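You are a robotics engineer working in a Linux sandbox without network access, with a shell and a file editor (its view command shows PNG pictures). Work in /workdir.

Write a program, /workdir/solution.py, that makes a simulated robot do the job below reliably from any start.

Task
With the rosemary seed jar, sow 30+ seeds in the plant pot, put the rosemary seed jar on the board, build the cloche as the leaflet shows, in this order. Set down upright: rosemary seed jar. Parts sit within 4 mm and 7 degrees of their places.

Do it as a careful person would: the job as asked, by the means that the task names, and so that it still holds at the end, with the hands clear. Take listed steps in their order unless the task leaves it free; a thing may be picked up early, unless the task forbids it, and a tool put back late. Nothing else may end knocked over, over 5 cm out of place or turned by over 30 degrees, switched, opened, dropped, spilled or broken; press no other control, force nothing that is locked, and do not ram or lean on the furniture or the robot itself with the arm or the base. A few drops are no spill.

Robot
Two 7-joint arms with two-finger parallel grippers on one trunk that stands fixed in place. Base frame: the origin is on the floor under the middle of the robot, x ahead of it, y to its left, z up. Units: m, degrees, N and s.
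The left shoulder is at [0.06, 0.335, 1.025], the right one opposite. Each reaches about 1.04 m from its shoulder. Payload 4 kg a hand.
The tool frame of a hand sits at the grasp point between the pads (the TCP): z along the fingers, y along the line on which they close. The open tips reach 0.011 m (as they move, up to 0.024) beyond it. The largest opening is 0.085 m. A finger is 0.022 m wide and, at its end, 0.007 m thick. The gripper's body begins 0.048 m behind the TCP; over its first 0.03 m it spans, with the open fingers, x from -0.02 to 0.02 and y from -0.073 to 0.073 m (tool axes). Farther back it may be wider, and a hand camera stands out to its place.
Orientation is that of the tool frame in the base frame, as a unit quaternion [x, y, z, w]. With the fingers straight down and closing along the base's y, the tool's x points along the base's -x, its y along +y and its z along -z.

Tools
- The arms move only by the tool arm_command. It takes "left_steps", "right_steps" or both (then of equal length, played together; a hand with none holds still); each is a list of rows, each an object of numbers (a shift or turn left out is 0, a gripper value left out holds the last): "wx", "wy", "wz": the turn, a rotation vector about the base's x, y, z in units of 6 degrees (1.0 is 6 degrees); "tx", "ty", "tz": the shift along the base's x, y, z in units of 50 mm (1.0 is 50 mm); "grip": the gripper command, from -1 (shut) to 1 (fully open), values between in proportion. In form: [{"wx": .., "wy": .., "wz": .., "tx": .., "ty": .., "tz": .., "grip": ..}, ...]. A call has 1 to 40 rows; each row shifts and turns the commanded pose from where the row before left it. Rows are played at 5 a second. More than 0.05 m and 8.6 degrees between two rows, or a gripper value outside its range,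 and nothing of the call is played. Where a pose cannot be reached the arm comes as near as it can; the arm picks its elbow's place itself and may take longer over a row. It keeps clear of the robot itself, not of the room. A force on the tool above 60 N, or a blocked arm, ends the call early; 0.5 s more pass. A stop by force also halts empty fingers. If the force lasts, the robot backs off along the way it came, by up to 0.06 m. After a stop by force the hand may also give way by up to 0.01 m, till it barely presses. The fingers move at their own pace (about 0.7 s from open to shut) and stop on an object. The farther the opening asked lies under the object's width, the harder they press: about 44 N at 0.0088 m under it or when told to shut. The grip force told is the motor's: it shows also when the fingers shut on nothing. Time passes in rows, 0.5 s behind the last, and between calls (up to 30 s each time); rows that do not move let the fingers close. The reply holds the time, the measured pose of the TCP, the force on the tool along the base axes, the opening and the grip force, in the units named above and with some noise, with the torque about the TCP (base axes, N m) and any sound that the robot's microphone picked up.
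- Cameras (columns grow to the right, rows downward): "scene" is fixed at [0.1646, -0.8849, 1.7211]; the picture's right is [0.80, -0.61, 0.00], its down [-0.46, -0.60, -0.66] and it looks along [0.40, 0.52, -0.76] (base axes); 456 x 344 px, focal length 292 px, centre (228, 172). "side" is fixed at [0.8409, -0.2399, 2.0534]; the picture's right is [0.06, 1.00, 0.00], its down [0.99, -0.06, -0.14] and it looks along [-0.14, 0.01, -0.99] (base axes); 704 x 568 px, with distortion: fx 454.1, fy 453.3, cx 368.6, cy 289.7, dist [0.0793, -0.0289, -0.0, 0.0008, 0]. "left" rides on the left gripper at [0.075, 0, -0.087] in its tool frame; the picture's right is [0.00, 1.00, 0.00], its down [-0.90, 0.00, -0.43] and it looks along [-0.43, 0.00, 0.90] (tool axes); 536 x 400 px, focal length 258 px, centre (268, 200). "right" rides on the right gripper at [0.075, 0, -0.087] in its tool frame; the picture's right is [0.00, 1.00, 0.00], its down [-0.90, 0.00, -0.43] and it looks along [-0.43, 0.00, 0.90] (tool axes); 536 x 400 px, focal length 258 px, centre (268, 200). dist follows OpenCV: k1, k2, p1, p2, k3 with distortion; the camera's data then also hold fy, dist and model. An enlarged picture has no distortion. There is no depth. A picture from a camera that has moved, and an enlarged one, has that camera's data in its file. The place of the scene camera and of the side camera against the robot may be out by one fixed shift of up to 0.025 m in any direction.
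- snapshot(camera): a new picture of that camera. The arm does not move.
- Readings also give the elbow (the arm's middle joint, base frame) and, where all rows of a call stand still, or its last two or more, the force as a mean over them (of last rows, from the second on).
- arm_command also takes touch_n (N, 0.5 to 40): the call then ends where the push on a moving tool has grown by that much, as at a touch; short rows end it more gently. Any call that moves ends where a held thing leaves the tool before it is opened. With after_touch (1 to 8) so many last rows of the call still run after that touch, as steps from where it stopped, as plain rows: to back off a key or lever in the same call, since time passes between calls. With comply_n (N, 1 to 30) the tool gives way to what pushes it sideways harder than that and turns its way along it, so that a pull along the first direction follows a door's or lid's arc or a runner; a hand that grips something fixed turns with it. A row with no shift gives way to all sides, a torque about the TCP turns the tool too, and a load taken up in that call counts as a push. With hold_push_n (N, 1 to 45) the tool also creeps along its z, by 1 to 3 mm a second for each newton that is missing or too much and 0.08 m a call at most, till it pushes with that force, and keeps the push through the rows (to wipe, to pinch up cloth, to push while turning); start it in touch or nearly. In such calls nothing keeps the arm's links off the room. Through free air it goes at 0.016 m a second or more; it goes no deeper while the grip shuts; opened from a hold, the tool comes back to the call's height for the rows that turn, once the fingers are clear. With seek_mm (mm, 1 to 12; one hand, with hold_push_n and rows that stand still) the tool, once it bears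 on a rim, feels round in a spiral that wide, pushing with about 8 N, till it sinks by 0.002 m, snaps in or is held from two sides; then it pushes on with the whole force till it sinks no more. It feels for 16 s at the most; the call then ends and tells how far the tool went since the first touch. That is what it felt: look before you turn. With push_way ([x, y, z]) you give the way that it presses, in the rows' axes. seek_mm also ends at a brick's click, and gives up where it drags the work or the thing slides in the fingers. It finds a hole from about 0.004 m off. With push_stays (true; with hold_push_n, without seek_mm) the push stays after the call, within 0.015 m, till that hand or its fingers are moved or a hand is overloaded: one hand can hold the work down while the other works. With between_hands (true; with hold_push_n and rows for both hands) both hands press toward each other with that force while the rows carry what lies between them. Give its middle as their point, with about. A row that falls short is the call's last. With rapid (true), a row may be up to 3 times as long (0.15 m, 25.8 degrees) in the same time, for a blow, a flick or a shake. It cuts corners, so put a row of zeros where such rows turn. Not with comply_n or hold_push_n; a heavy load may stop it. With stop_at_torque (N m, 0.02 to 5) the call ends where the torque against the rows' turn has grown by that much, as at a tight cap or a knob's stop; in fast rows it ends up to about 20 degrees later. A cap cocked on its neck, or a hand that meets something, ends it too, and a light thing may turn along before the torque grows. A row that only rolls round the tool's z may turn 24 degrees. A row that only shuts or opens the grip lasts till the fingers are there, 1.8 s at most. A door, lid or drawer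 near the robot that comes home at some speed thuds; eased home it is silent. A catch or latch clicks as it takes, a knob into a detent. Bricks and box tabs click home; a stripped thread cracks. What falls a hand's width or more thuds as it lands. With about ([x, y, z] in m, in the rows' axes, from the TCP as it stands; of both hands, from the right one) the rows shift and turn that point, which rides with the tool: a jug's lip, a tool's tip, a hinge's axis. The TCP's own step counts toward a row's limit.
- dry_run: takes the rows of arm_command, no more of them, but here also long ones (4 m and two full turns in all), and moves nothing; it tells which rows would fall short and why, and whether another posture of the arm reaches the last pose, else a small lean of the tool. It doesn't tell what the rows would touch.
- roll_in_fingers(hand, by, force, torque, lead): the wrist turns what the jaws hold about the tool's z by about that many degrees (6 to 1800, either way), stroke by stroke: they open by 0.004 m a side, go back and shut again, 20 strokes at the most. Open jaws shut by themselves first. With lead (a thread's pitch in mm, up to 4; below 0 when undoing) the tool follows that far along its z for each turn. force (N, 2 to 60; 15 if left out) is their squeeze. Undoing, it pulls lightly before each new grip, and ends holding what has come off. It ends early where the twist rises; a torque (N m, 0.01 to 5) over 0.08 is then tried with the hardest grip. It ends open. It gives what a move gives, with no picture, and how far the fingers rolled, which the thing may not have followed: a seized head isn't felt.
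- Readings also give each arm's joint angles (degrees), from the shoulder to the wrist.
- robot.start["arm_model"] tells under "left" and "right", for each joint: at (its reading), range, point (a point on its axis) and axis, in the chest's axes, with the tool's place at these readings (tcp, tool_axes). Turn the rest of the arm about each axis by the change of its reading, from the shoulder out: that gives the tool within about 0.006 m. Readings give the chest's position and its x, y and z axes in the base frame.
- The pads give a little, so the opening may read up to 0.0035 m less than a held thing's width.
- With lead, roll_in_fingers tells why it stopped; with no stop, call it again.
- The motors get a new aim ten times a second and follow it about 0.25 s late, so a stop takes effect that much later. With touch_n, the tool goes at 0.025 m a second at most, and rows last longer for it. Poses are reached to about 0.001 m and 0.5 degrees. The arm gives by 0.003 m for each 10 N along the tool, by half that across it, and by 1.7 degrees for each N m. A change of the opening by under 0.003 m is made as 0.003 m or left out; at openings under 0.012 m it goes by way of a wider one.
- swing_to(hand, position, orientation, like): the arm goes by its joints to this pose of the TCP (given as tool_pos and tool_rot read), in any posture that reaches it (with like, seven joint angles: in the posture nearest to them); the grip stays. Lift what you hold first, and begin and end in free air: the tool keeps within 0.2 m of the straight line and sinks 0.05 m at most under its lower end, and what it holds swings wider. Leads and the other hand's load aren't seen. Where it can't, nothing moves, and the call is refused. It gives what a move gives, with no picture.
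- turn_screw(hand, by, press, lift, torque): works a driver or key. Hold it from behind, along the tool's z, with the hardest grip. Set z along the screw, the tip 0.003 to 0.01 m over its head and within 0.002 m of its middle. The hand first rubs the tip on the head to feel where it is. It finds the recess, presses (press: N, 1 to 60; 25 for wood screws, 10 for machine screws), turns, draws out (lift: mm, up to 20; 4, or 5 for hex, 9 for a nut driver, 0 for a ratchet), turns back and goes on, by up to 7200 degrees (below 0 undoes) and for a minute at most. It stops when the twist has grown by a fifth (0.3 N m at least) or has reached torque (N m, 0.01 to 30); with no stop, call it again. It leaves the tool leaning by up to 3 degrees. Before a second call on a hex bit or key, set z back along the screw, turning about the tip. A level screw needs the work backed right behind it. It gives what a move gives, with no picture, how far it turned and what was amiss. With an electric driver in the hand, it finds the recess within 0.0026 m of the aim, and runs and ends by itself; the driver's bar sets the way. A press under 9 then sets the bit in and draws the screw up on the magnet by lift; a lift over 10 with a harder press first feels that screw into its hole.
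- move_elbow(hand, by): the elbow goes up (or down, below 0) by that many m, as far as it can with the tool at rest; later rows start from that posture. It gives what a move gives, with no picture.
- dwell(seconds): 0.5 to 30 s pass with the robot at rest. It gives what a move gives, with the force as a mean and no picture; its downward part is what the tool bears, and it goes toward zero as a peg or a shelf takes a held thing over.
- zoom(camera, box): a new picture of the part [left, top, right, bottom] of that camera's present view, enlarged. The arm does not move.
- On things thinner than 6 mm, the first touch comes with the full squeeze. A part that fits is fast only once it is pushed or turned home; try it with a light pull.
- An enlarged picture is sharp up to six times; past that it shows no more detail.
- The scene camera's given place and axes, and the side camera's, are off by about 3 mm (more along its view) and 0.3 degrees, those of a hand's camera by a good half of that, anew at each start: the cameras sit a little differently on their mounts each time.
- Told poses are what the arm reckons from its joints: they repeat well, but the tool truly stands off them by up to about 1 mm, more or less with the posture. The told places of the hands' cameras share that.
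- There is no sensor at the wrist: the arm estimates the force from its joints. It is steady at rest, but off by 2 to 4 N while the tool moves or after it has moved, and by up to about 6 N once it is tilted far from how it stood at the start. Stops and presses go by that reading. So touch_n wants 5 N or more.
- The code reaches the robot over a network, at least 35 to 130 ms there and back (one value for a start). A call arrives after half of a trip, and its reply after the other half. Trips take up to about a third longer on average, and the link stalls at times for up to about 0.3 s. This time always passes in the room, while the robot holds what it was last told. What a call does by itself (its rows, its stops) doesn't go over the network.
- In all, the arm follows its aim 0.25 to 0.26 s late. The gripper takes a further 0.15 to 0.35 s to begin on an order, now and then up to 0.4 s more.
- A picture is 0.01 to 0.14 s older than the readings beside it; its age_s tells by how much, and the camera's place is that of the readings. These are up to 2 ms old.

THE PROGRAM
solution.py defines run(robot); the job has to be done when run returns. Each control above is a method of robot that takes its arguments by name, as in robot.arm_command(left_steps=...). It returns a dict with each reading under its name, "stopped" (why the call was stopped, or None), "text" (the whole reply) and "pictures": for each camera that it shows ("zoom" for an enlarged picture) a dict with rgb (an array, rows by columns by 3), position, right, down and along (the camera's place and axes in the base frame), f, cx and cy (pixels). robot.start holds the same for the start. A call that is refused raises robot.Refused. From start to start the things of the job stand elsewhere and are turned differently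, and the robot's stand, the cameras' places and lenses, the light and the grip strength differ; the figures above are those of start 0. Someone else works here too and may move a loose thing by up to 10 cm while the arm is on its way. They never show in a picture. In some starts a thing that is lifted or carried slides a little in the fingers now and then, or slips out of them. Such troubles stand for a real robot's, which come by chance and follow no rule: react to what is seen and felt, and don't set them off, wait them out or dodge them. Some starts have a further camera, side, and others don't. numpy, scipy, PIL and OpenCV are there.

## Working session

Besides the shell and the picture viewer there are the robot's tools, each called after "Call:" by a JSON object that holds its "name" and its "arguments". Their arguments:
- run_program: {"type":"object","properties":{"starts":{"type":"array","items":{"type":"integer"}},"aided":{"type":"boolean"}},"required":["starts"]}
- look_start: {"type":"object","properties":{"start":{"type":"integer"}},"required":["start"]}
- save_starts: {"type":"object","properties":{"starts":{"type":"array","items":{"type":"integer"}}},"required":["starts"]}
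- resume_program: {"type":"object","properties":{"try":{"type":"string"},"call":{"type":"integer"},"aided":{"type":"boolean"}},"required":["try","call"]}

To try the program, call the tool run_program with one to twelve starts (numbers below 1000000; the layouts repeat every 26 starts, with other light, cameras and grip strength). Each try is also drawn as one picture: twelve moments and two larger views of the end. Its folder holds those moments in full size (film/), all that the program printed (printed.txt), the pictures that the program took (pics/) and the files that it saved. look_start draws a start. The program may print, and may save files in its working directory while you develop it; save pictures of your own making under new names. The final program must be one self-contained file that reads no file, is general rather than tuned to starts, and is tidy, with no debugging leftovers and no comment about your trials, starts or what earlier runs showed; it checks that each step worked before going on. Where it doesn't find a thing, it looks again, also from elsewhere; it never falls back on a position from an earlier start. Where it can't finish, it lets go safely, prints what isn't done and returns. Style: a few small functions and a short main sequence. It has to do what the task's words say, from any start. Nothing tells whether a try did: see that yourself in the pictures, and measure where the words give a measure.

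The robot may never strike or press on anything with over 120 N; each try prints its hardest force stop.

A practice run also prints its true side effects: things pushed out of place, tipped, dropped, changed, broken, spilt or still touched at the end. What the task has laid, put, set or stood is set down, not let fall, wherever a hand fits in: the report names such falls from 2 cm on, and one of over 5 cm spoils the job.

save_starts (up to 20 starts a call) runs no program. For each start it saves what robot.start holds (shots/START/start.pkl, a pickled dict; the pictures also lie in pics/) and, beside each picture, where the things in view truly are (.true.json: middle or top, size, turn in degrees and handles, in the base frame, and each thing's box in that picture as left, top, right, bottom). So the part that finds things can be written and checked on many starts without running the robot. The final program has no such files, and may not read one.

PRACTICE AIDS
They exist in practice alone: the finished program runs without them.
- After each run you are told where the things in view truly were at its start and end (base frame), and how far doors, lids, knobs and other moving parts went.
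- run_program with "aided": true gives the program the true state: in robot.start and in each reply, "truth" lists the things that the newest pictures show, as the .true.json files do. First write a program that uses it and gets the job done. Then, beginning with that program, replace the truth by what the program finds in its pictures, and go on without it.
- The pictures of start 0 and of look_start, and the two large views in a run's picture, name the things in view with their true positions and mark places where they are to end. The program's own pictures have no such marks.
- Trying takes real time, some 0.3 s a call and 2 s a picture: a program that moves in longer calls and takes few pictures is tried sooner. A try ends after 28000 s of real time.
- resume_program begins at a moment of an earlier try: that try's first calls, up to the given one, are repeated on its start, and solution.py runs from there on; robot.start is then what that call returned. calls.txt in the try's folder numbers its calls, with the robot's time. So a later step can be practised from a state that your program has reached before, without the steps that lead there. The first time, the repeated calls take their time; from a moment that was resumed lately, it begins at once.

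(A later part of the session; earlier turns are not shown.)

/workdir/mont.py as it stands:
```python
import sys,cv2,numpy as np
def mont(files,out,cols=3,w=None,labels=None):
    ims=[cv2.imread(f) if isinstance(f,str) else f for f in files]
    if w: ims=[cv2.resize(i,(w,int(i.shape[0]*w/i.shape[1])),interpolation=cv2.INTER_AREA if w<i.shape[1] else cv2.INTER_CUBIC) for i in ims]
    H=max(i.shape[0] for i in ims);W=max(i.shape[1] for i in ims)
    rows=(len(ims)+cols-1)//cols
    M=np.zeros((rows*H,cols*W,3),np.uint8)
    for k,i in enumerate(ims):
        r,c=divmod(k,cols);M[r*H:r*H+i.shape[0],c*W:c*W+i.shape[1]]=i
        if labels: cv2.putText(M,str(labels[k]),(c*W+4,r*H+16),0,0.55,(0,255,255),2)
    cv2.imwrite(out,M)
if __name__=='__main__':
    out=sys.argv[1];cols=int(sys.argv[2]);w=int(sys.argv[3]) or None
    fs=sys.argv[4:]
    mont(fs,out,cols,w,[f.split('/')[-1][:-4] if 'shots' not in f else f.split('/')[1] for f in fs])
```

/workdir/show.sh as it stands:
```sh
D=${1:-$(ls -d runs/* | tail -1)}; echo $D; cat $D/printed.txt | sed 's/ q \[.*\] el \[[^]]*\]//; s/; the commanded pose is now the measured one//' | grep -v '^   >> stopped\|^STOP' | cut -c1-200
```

```bash
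cd /workdir; sh show.sh; ls runs/016_start1
```

```text
runs/016_start1
PLAN [np.float64(0.2), np.float64(0.1)] right yaw 0 lean 33 roll 180 [ -98.  -26. -114.   56.  -10.   81.  -26.] cpu 0.0
park left t 7.0 [0.2996, 0.5798, 1.2199] F [2.0, 0.2, -0.1] w 0.0851 0.2 None
swung right t 16.4 [0.5, -0.0003, 1.2503] F [-1.0, -0.8, 0.1] w 0.0851 0.1 None
{'leaflet': array([ 0.62, -0.33,  0.8 ]), 'jar': array([0.695, 0.283, 0.8  ]), 'pot': array([0.911, 0.024, 0.803]), 'dish': array([ 0.668, -0.042,  0.808]), 'stake': array([0.621, 0.19 , 0.812]), 'the
PLAN [np.float64(0.1), np.float64(4.1)] left yaw 1 lean 35 roll 0 [ -25.   16.  -63.   86. -141.  -60.  -46.] cpu 0.1
park right t 22.2 [0.3001, -0.5798, 1.2196] F [2.5, 0.7, 0.4] w 0.0851 0.1 None
swung left t 31.0 [0.5779, 0.1912, 1.1595] F [2.9, 0.6, 1.1] w 0.0851 0.0 None
   T stake_near stake [0.621, 0.19, 0.869] yaw -89.0 tilt 2 [0.812, 0.927]
   at tcp [-0.8  0.2  0.8] tip [-1.  -0.2  0.8] F [1.9 0.4 1.8]
grip left t 39.2 [0.6112, 0.1922, 0.9387] F [1.8, 0.5, 2.1] w 0.0032 28.5 None
   T stake_grip stake [0.621, 0.192, 0.87] yaw -89.0 tilt 0 [0.812, 0.927]
   T stake_grip holder [0.666, 0.193, 0.823] yaw -89.0 tilt 0 [0.808, 0.838]
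   lift tcp [-0.6 -0.5  0.1] tip [-0.6 -0.6  0.1] F [ 1.6  0.7 -1.1]
   T stake_up stake [0.621, 0.192, 0.909] yaw -89.0 tilt 0 [0.851, 0.966]
   T stake_up holder [0.666, 0.193, 0.823] yaw -90.0 tilt 0 [0.808, 0.838]
   over tcp [-0.6 -0.2  0.3] tip [-0.6 -0.3  0.3] F [1.1 0.2 0.7]
   w tcp [-0.4 -0.2  0.5] tip [-0.6 -0.4  0.5] F [1.  0.4 0.3]
   w tcp [-0.4 -0.2  0.5] tip [-0.6 -0.4  0.5] F [0.8 0.4 0.3]
   T stake_over stake [0.671, 0.016, 0.908] yaw -89.0 tilt 0 [0.851, 0.966]
   [0, 0, -3] tcp [-0.5 -0.4  0.2] tip [-0.7 -0.5  0.2] F [ 0.6 -0.9  0.2]
       w tcp [-0.5 -0.3  0.6] tip [-0.7 -0.5  0.6] F [ 0.7 -0.7  0.3]
   [0.3, 0, 0] tcp [-0.8 -0.3  0.5] tip [-1.  -0.5  0.5] F [ 0.6 -0.8  0.3]
       w tcp [-0.8 -0.3  0.5] tip [-1.  -0.5  0.5] F [ 0.8 -1.   0.4]
   [0.3, 0, 0] tcp [-1.1 -0.3  0.5] tip [-1.3 -0.5  0.5] F [ 0.6 -0.8  0.3]
       w tcp [-1.1 -0.3  0.5] tip [-1.3 -0.5  0.5] F [ 0.7 -0.7  0.2]
   [0, 0.3, 0] tcp [-0.3  0.3  0.9] tip [-0.5  0.1  0.9] F [ 0.4 -0.3  0. ]
       w tcp [-0.4  0.1  0.8] tip [-0.6 -0.1  0.8] F [ 0.4 -0.3  0. ]
   [0, 0.3, 0] tcp [-0.4 -0.2  0.9] tip [-0.6 -0.4  0.9] F [ 0.4 -0.5 -0.2]
       w tcp [-0.4 -0.2  0.8] tip [-0.6 -0.4  0.8] F [ 0.4 -0.1  0. ]
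   [0, -0.6, 0] tcp [-0.4  0.4  0.8] tip [-0.6  0.2  0.8] F [ 0.5 -0.2  0. ]
       w tcp [-0.4  0.4  0.8] tip [-0.6  0.2  0.8] F [ 0.5 -0.3  0. ]
   [-0.6, 0, 0] tcp [-0.6 -0.4  0.9] tip [-0.8 -0.6  0.9] F [ 1.2 -0.4 -0.4]
       w tcp [-0.4 -0.3  1. ] tip [-0.6 -0.5  1. ] F [ 1.3 -0.5 -0.4]
   [0, 0, -2] tcp [-0.3 -0.6  0.1] tip [-0.5 -0.8  0.1] F [ 1.5 -0.2 -1. ]
       w tcp [-0.3 -0.6  0.4] tip [-0.5 -0.8  0.4] F [ 1.7 -0.3 -1. ]
   [0, 0, -2] tcp [-0.4 -0.3  0.2] tip [-0.6 -0.5  0.2] F [ 2.2 -0.1 -0.2]
       w tcp [-0.4 -0.2  0.6] tip [-0.6 -0.4  0.6] F [ 2.2 -0.1 -0.6]
   [0, 0, 2] tcp [-0.3 -0.2  0.9] tip [-0.5 -0.4  0.9] F [ 2.3  0.3 -1.2]
       w tcp [-0.2 -0.2  0.6] tip [-0.4 -0.4  0.6] F [ 2.1  0.1 -1. ]
   [0, 0, -2] tcp [-0.4 -0.5  0.1] tip [-0.6 -0.7  0.1] F [2.5 0.  0.4]
       w tcp [-0.4 -0.4  0.4] tip [-0.6 -0.6  0.4] F [2.5 0.  0.5]
   T stake_over2 stake [0.667, 0.017, 0.899] yaw -89.0 tilt 0 [0.841, 0.956]
[0.66697903 0.01649109 0.839     ]
seek left t 91.3 [0.6542, 0.0152, 0.9395] F [2.4, 0.3, 8.5] w 0.0032 28.4 None
   >> the left tool went since the first touch: [-0.003, -0.0007, -0.0019]
   T stake_in dish [0.668, -0.042, 0.826] yaw -90.0 tilt 0 [0.808, 0.845]
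   T stake_in stake [0.666, 0.016, 0.873] yaw -89.0 tilt 2 [0.815, 0.93]
   T stake_open stake [0.669, 0.016, 0.873] yaw -90.0 tilt 1 [0.815, 0.93]
   T stake_set dish [0.668, -0.042, 0.826] yaw -90.0 tilt 0 [0.808, 0.845]
   changed stake [0.621 0.19  0.812] -> [0.667 0.016 0.815]
   T stake_set stake [0.667, 0.016, 0.873] yaw -90.0 tilt 1 [0.815, 0.93]
PLAN [np.float64(2.5), inf] left yaw 1 lean 35 roll 0 [ -16.   30.  -62.   70. -130.  -68.  -45.] cpu 0.1
swung left t 99.0 [0.6719, 0.1932, 1.16] F [0.7, -0.5, -0.6] w 0.0199 0.1 None
   T thermometer_near thermometer [0.714, 0.196, 0.869] yaw -89.0 tilt 5 [0.811, 0.927]
   at tcp [-0.9 -0.5 -0.5] tip [-1.6 -0.9 -0.5] F [0.4 0.6 0. ]
grip left t 105.9 [0.7048, 0.1935, 0.9372] F [0.5, 0.4, 0.3] w 0.0141 32.9 None
   T thermometer_grip thermometer [0.714, 0.193, 0.869] yaw -90.0 tilt 4 [0.811, 0.927]
   T thermometer_grip holder [0.666, 0.193, 0.823] yaw -90.0 tilt 0 [0.808, 0.838]
   lift tcp [-1.2  0.   0.2] tip [-1.9 -0.4  0.2] F [ 1.1  0.1 -1.5]
   T thermometer_up thermometer [0.714, 0.193, 0.91] yaw -90.0 tilt 4 [0.852, 0.968]
   T thermometer_up holder [0.666, 0.193, 0.823] yaw -90.0 tilt 0 [0.808, 0.838]
   over tcp [-0.6 -0.2  0.7] tip [-0.8 -0.7  0.7] F [1.3 0.2 1.2]
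   w tcp [-0.9 -0.   0. ] tip [-1.3 -0.3  0. ] F [1.1 0.2 0.6]
   w tcp [-1. -0.  0.] tip [-1.4 -0.3  0. ] F [1.1 0.3 0.6]
   T thermometer_over thermometer [0.673, -0.1, 0.909] yaw -101.0 tilt 4 [0.851, 0.967]
   T thermometer_over2 thermometer [0.669, -0.101, 0.9] yaw -101.0 tilt 4 [0.842, 0.958]
[ 0.66902097 -0.10049109  0.839     ]
seek left t 136.7 [0.6565, -0.1022, 0.9378] F [2.1, -1.2, 9.0] w 0.0137 32.9 None
   >> the left tool went since the first touch: [-0.0032, -0.0012, -0.0022]
   T thermometer_in dish [0.669, -0.043, 0.826] yaw -89.0 tilt 0 [0.808, 0.845]
   T thermometer_in thermometer [0.669, -0.102, 0.872] yaw -104.0 tilt 0 [0.815, 0.93]
   T thermometer_open thermometer [0.671, -0.1, 0.872] yaw -104.0 tilt 3 [0.815, 0.93]
   T thermometer_set dish [0.669, -0.043, 0.826] yaw -89.0 tilt 0 [0.808, 0.845]
   changed thermometer [0.714 0.196 0.811] -> [ 0.671 -0.1    0.815]
   T thermometer_set thermometer [0.671, -0.1, 0.872] yaw -104.0 tilt 3 [0.815, 0.93]
PLAN [np.float64(0.5), np.float64(0.1)] right yaw -36 lean 40 roll 0 [ 11.  26. -32.  70.  53.  80.  99.] cpu 0.7
park left t 153.8 [0.2997, 0.5799, 1.2202] F [2.3, -1.2, 2.1] w 0.0203 0.0 None
swung right t 159.1 [0.6305, -0.2081, 1.1595] F [-0.2, -1.2, -0.4] w 0.0851 0.0 None
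near right t 161.3 [0.6299, -0.2079, 1.0461] F [0.8, 0.1, 0.3] w 0.0851 0.1 None
at right t 164.5 [0.6666, -0.2346, 0.9924] F [0.2, -1.1, 1.7] w 0.0851 0.0 None
grip right t 165.9 [0.6667, -0.2344, 0.9929] F [-0.1, -0.4, 3.9] w 0.0376 21.8 None
   T dome_grip dome [0.67, -0.237, 0.901] yaw -89.0 tilt 0 [0.808, 0.994]
lift right t 167.3 [0.667, -0.2345, 1.0124] F [0.6, -1.2, -2.2] w 0.0376 22.3 None
   T dome_up dome [0.67, -0.237, 0.921] yaw -89.0 tilt 0 [0.828, 1.014]
PLAN on 0.0 yaw 0 lean 40 roll 0
over right t 171.5 [0.6638, -0.0409, 1.1287] F [-0.1, -1.4, -1.1] w 0.0376 21.6 None
   T dome_over dish [0.669, -0.043, 0.826] yaw -89.0 tilt 0 [0.808, 0.845]
   T dome_over dome [0.668, -0.041, 1.037] yaw -53.0 tilt 0 [0.944, 1.13]
low right t 174.2 [0.6633, -0.042, 1.0209] F [-2.2, -2.3, -0.4] w 0.0376 21.4 None
   T dome_low dome [0.667, -0.042, 0.929] yaw -53.0 tilt 0 [0.836, 1.022]
down right t 177.2 [0.6638, -0.0427, 1.0] F [-0.4, 1.1, 0.0] w 0.0376 21.4 stopped in row 11 (right hand): the force on the tool changed by as much as was asked; the commanded pose now lies on the row
   T dome_down dish [0.669, -0.043, 0.826] yaw -89.0 tilt 0 [0.808, 0.845]
   T dome_down dome [0.668, -0.042, 0.908] yaw -53.0 tilt 0 [0.815, 1.001]
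   T dome_set dish [0.669, -0.043, 0.826] yaw -89.0 tilt 0 [0.808, 0.845]
   changed dome [ 0.67  -0.237  0.808] -> [ 0.668 -0.042  0.815]
   T dome_set dome [0.668, -0.042, 0.908] yaw -53.0 tilt 0 [0.815, 1.001]
PLAN [np.float64(10.1), np.float64(20.6)] left yaw -60 lean 40 roll 0 [  22.   35.   46.   58.  -63.   85. -105.] cpu 0.7
park right t 189.4 [0.2999, -0.5802, 1.22] F [1.4, -0.8, 1.8] w 0.0851 0.0 None
swung left t 195.8 [0.6919, 0.1522, 1.159] F [0.4, 1.9, 0.7] w 0.0203 0.1 None
near left t 199.6 [0.6909, 0.1524, 0.8945] F [1.4, 0.9, 0.5] w 0.0604 0.0 None
at left t 203.0 [0.7135, 0.1129, 0.8415] F [1.6, 1.0, 0.6] w 0.0604 0.1 None
grip left t 205.1 [0.7135, 0.1131, 0.8419] F [1.2, 0.8, 0.5] w 0.0376 32.2 None
   T plug_grip plug [0.716, 0.108, 0.82] yaw -90.0 tilt 0 [0.808, 0.833]
lift left t 206.4 [0.7135, 0.1128, 0.8617] F [1.8, 0.6, -1.2] w 0.0376 32.5 None
   T plug_up plug [0.717, 0.108, 0.84] yaw -90.0 tilt 0 [0.828, 0.853]
PLAN on 0.0 yaw -48 lean 40 roll 0
over left t 210.7 [0.6642, -0.0378, 1.0603] F [1.6, 0.6, -0.4] w 0.0376 32.3 None
   T plug_over dome [0.668, -0.042, 0.908] yaw -53.0 tilt 0 [0.815, 1.001]
   T plug_over plug [0.668, -0.042, 1.039] yaw -78.0 tilt 0 [1.026, 1.052]
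low left t 212.2 [0.6644, -0.037, 1.038] F [1.1, 0.8, 1.5] w 0.0376 32.1 None
   T plug_low plug [0.668, -0.042, 1.017] yaw -78.0 tilt 0 [1.004, 1.029]
down left t 214.9 [0.664, -0.0373, 1.0284] F [1.5, 0.1, 2.6] w 0.0376 32.3 stopped in row 9 (left hand): the force on the tool changed by as much as was asked; the commanded pose now lies on the row's
   T plug_down dome [0.668, -0.042, 0.908] yaw -53.0 tilt 0 [0.815, 1.001]
   T plug_down plug [0.668, -0.042, 1.007] yaw -78.0 tilt 0 [0.995, 1.02]
down left t 217.9 [0.6647, -0.0373, 1.0249] F [1.8, 0.2, 1.9] w 0.0376 32.3 stopped in row 9 (left hand): the force on the tool changed by as much as was asked; the commanded pose now lies on the row'
   T plug_down dome [0.668, -0.042, 0.908] yaw -53.0 tilt 0 [0.815, 1.001]
   T plug_down plug [0.669, -0.042, 1.004] yaw -78.0 tilt 1 [0.991, 1.016]
down left t 220.2 [0.6644, -0.0372, 1.0246] F [0.1, 0.8, 15.2] w 0.0376 32.0 None
   T plug_down dome [0.668, -0.042, 0.908] yaw -54.0 tilt 0 [0.815, 1.001]
   T plug_down plug [0.669, -0.042, 1.003] yaw -78.0 tilt 1 [0.99, 1.016]
   T plug_set dome [0.668, -0.042, 0.908] yaw -54.0 tilt 0 [0.815, 1.001]
   T plug_set plug [0.669, -0.042, 1.003] yaw -78.0 tilt 1 [0.99, 1.016]
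001_survey.pkl
001_survey.png
002_stake_near.pkl
002_stake_near.png
003_stake_nearz.pkl
003_stake_nearz.png
004_stake_at.pkl
004_stake_at.png
005_stake_atz.pkl
005_stake_atz.png
006_stake_grip.pkl
006_stake_grip.png
007_stake_gripz.pkl
007_stake_gripz.png
008_stake_up.pkl
008_stake_up.png
009_stake_upz.pkl
009_stake_upz.png
010_stake_over.pkl
010_stake_over.png
011_stake_overz.pkl
011_stake_overz.png
012_stake_over2.pkl
012_stake_over2.png
013_stake_over2z.pkl
013_stake_over2z.png
014_stake_in.pkl
014_stake_in.png
015_stake_inz.pkl
015_stake_inz.png
016_stake_open.pkl
016_stake_open.png
017_stake_set.pkl
017_stake_set.png
018_stake_setz.pkl
018_stake_setz.png
019_thermometer_near.pkl
019_thermometer_near.png
020_thermometer_nearz.pkl
020_thermometer_nearz.png
021_thermometer_at.pkl
021_thermometer_at.png
022_thermometer_atz.pkl
022_thermometer_atz.png
023_thermometer_grip.pkl
023_thermometer_grip.png
024_thermometer_gripz.pkl
024_thermometer_gripz.png
025_thermometer_up.pkl
025_thermometer_up.png
026_thermometer_upz.pkl
026_thermometer_upz.png
027_thermometer_over.pkl
027_thermometer_over.png
028_thermometer_overz.pkl
028_thermometer_overz.png
029_thermometer_over2.pkl
029_thermometer_over2.png
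030_thermometer_over2z.pkl
030_thermometer_over2z.png
031_thermometer_in.pkl
031_thermometer_in.png
032_thermometer_inz.pkl
032_thermometer_inz.png
033_thermometer_open.pkl
033_thermometer_open.png
034_thermometer_set.pkl
034_thermometer_set.png
035_thermometer_setz.pkl
035_thermometer_setz.png
036_dome_near.pkl
036_dome_near.png
037_dome_nearz.pkl
037_dome_nearz.png
038_dome_close.pkl
038_dome_close.png
039_dome_closez.pkl
039_dome_closez.png
040_dome_grip.pkl
040_dome_grip.png
041_dome_up.pkl
041_dome_up.png
042_dome_over.pkl
042_dome_over.png
043_dome_overz.pkl
043_dome_overz.png
044_dome_low.pkl
044_dome_low.png
045_dome_lowz.pkl
045_dome_lowz.png
046_dome_down.pkl
046_dome_down.png
047_dome_downz.pkl
047_dome_downz.png
048_dome_set.pkl
048_dome_set.png
049_dome_setz.pkl
049_dome_setz.png
050_plug_near.pkl
050_plug_near.png
051_plug_nearz.pkl
051_plug_nearz.png
052_plug_close.pkl
052_plug_close.png
053_plug_closez.pkl
053_plug_closez.png
054_plug_grip.pkl
054_plug_grip.png
055_plug_up.pkl
055_plug_up.png
056_plug_upz.pkl
056_plug_upz.png
057_plug_over.pkl
057_plug_over.png
058_plug_overz.pkl
058_plug_overz.png
059_plug_low.pkl
059_plug_low.png
060_plug_lowz.pkl
060_plug_lowz.png
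061_plug_down.pkl
061_plug_down.png
062_plug_downz.pkl
062_plug_downz.png
063_plug_down.pkl
063_plug_down.png
064_plug_downz.pkl
064_plug_downz.png
065_plug_down.pkl
065_plug_down.png
066_plug_downz.pkl
066_plug_downz.png
067_plug_set.pkl
067_plug_set.png
068_plug_setz.pkl
068_plug_setz.png
calls.txt
film
film.png
pics
printed.txt
solution.py
```

View /workdir/runs/016_start1/film.png

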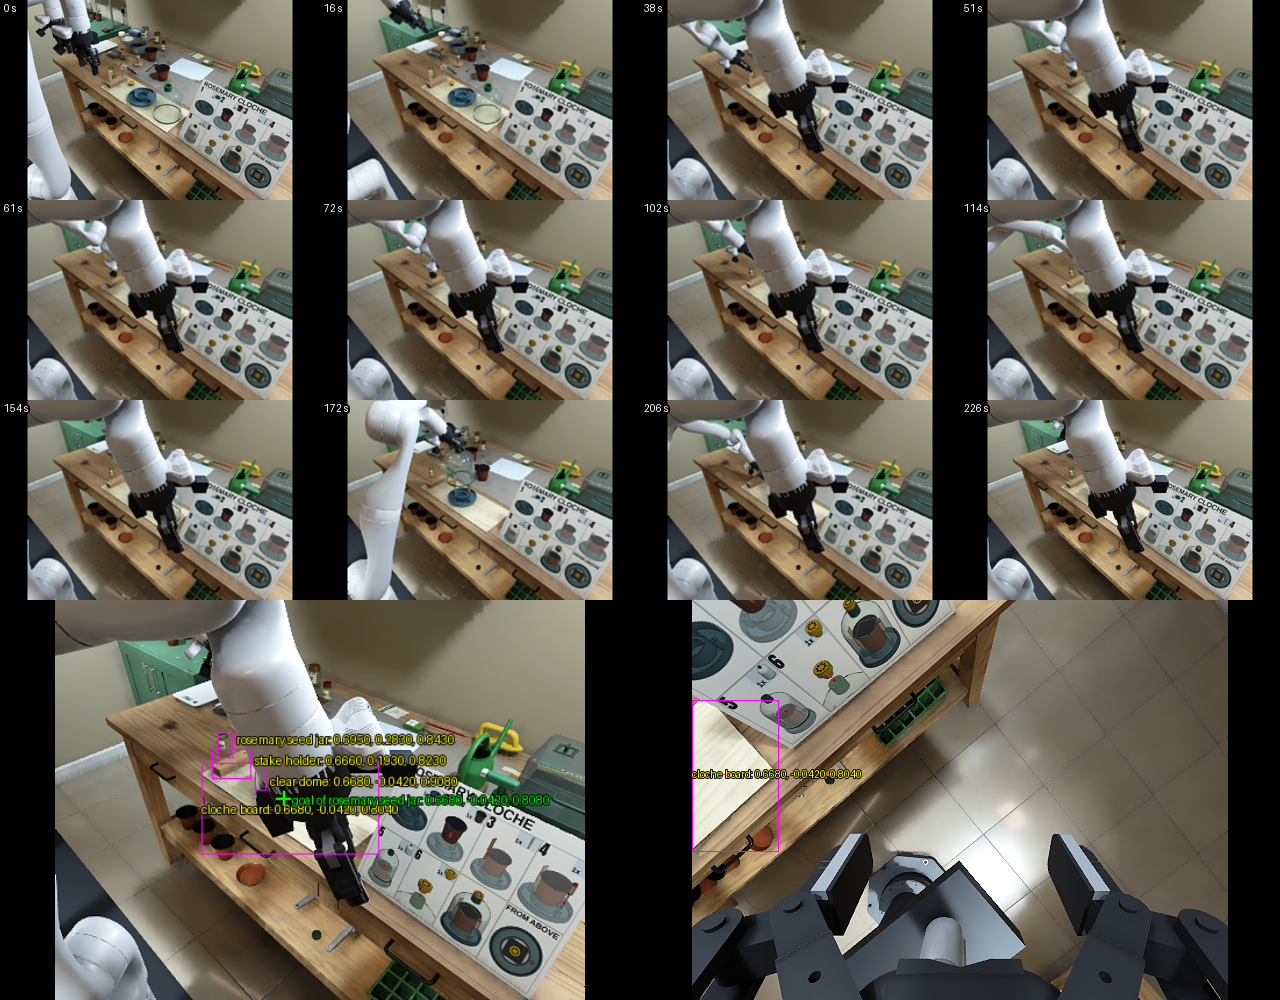

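```bash
cd /workdir; D=runs/016_start1; python mont.py w/m.png 4 400 $D/001_survey.png $D/002_stake_near.png $D/003_stake_nearz.png $D/005_stake_atz.png $D/008_stake_up.png $D/009_stake_upz.png $D/011_stake_overz.png $D/013_stake_over2z.png $D/015_stake_inz.png $D/018_stake_setz.png $D/020_thermometer_nearz.png $D/026_thermometer_upz.png $D/027_thermometer_over.png $D/028_thermometer_overz.png $D/032_thermometer_inz.png $D/035_thermometer_setz.png; python mont.py w/m2.png 4 400 $D/036_dome_near.png $D/037_dome_nearz.png $D/038_dome_close.png $D/040_dome_grip.png $D/042_dome_over.png $D/045_dome_lowz.png $D/047_dome_downz.png $D/049_dome_setz.png $D/050_plug_near.png $D/053_plug_closez.png $D/055_plug_up.png $D/056_plug_upz.png $D/058_plug_overz.png $D/060_plug_lowz.png $D/066_plug_downz.png $D/068_plug_setz.png
```

```text
(no output)
```

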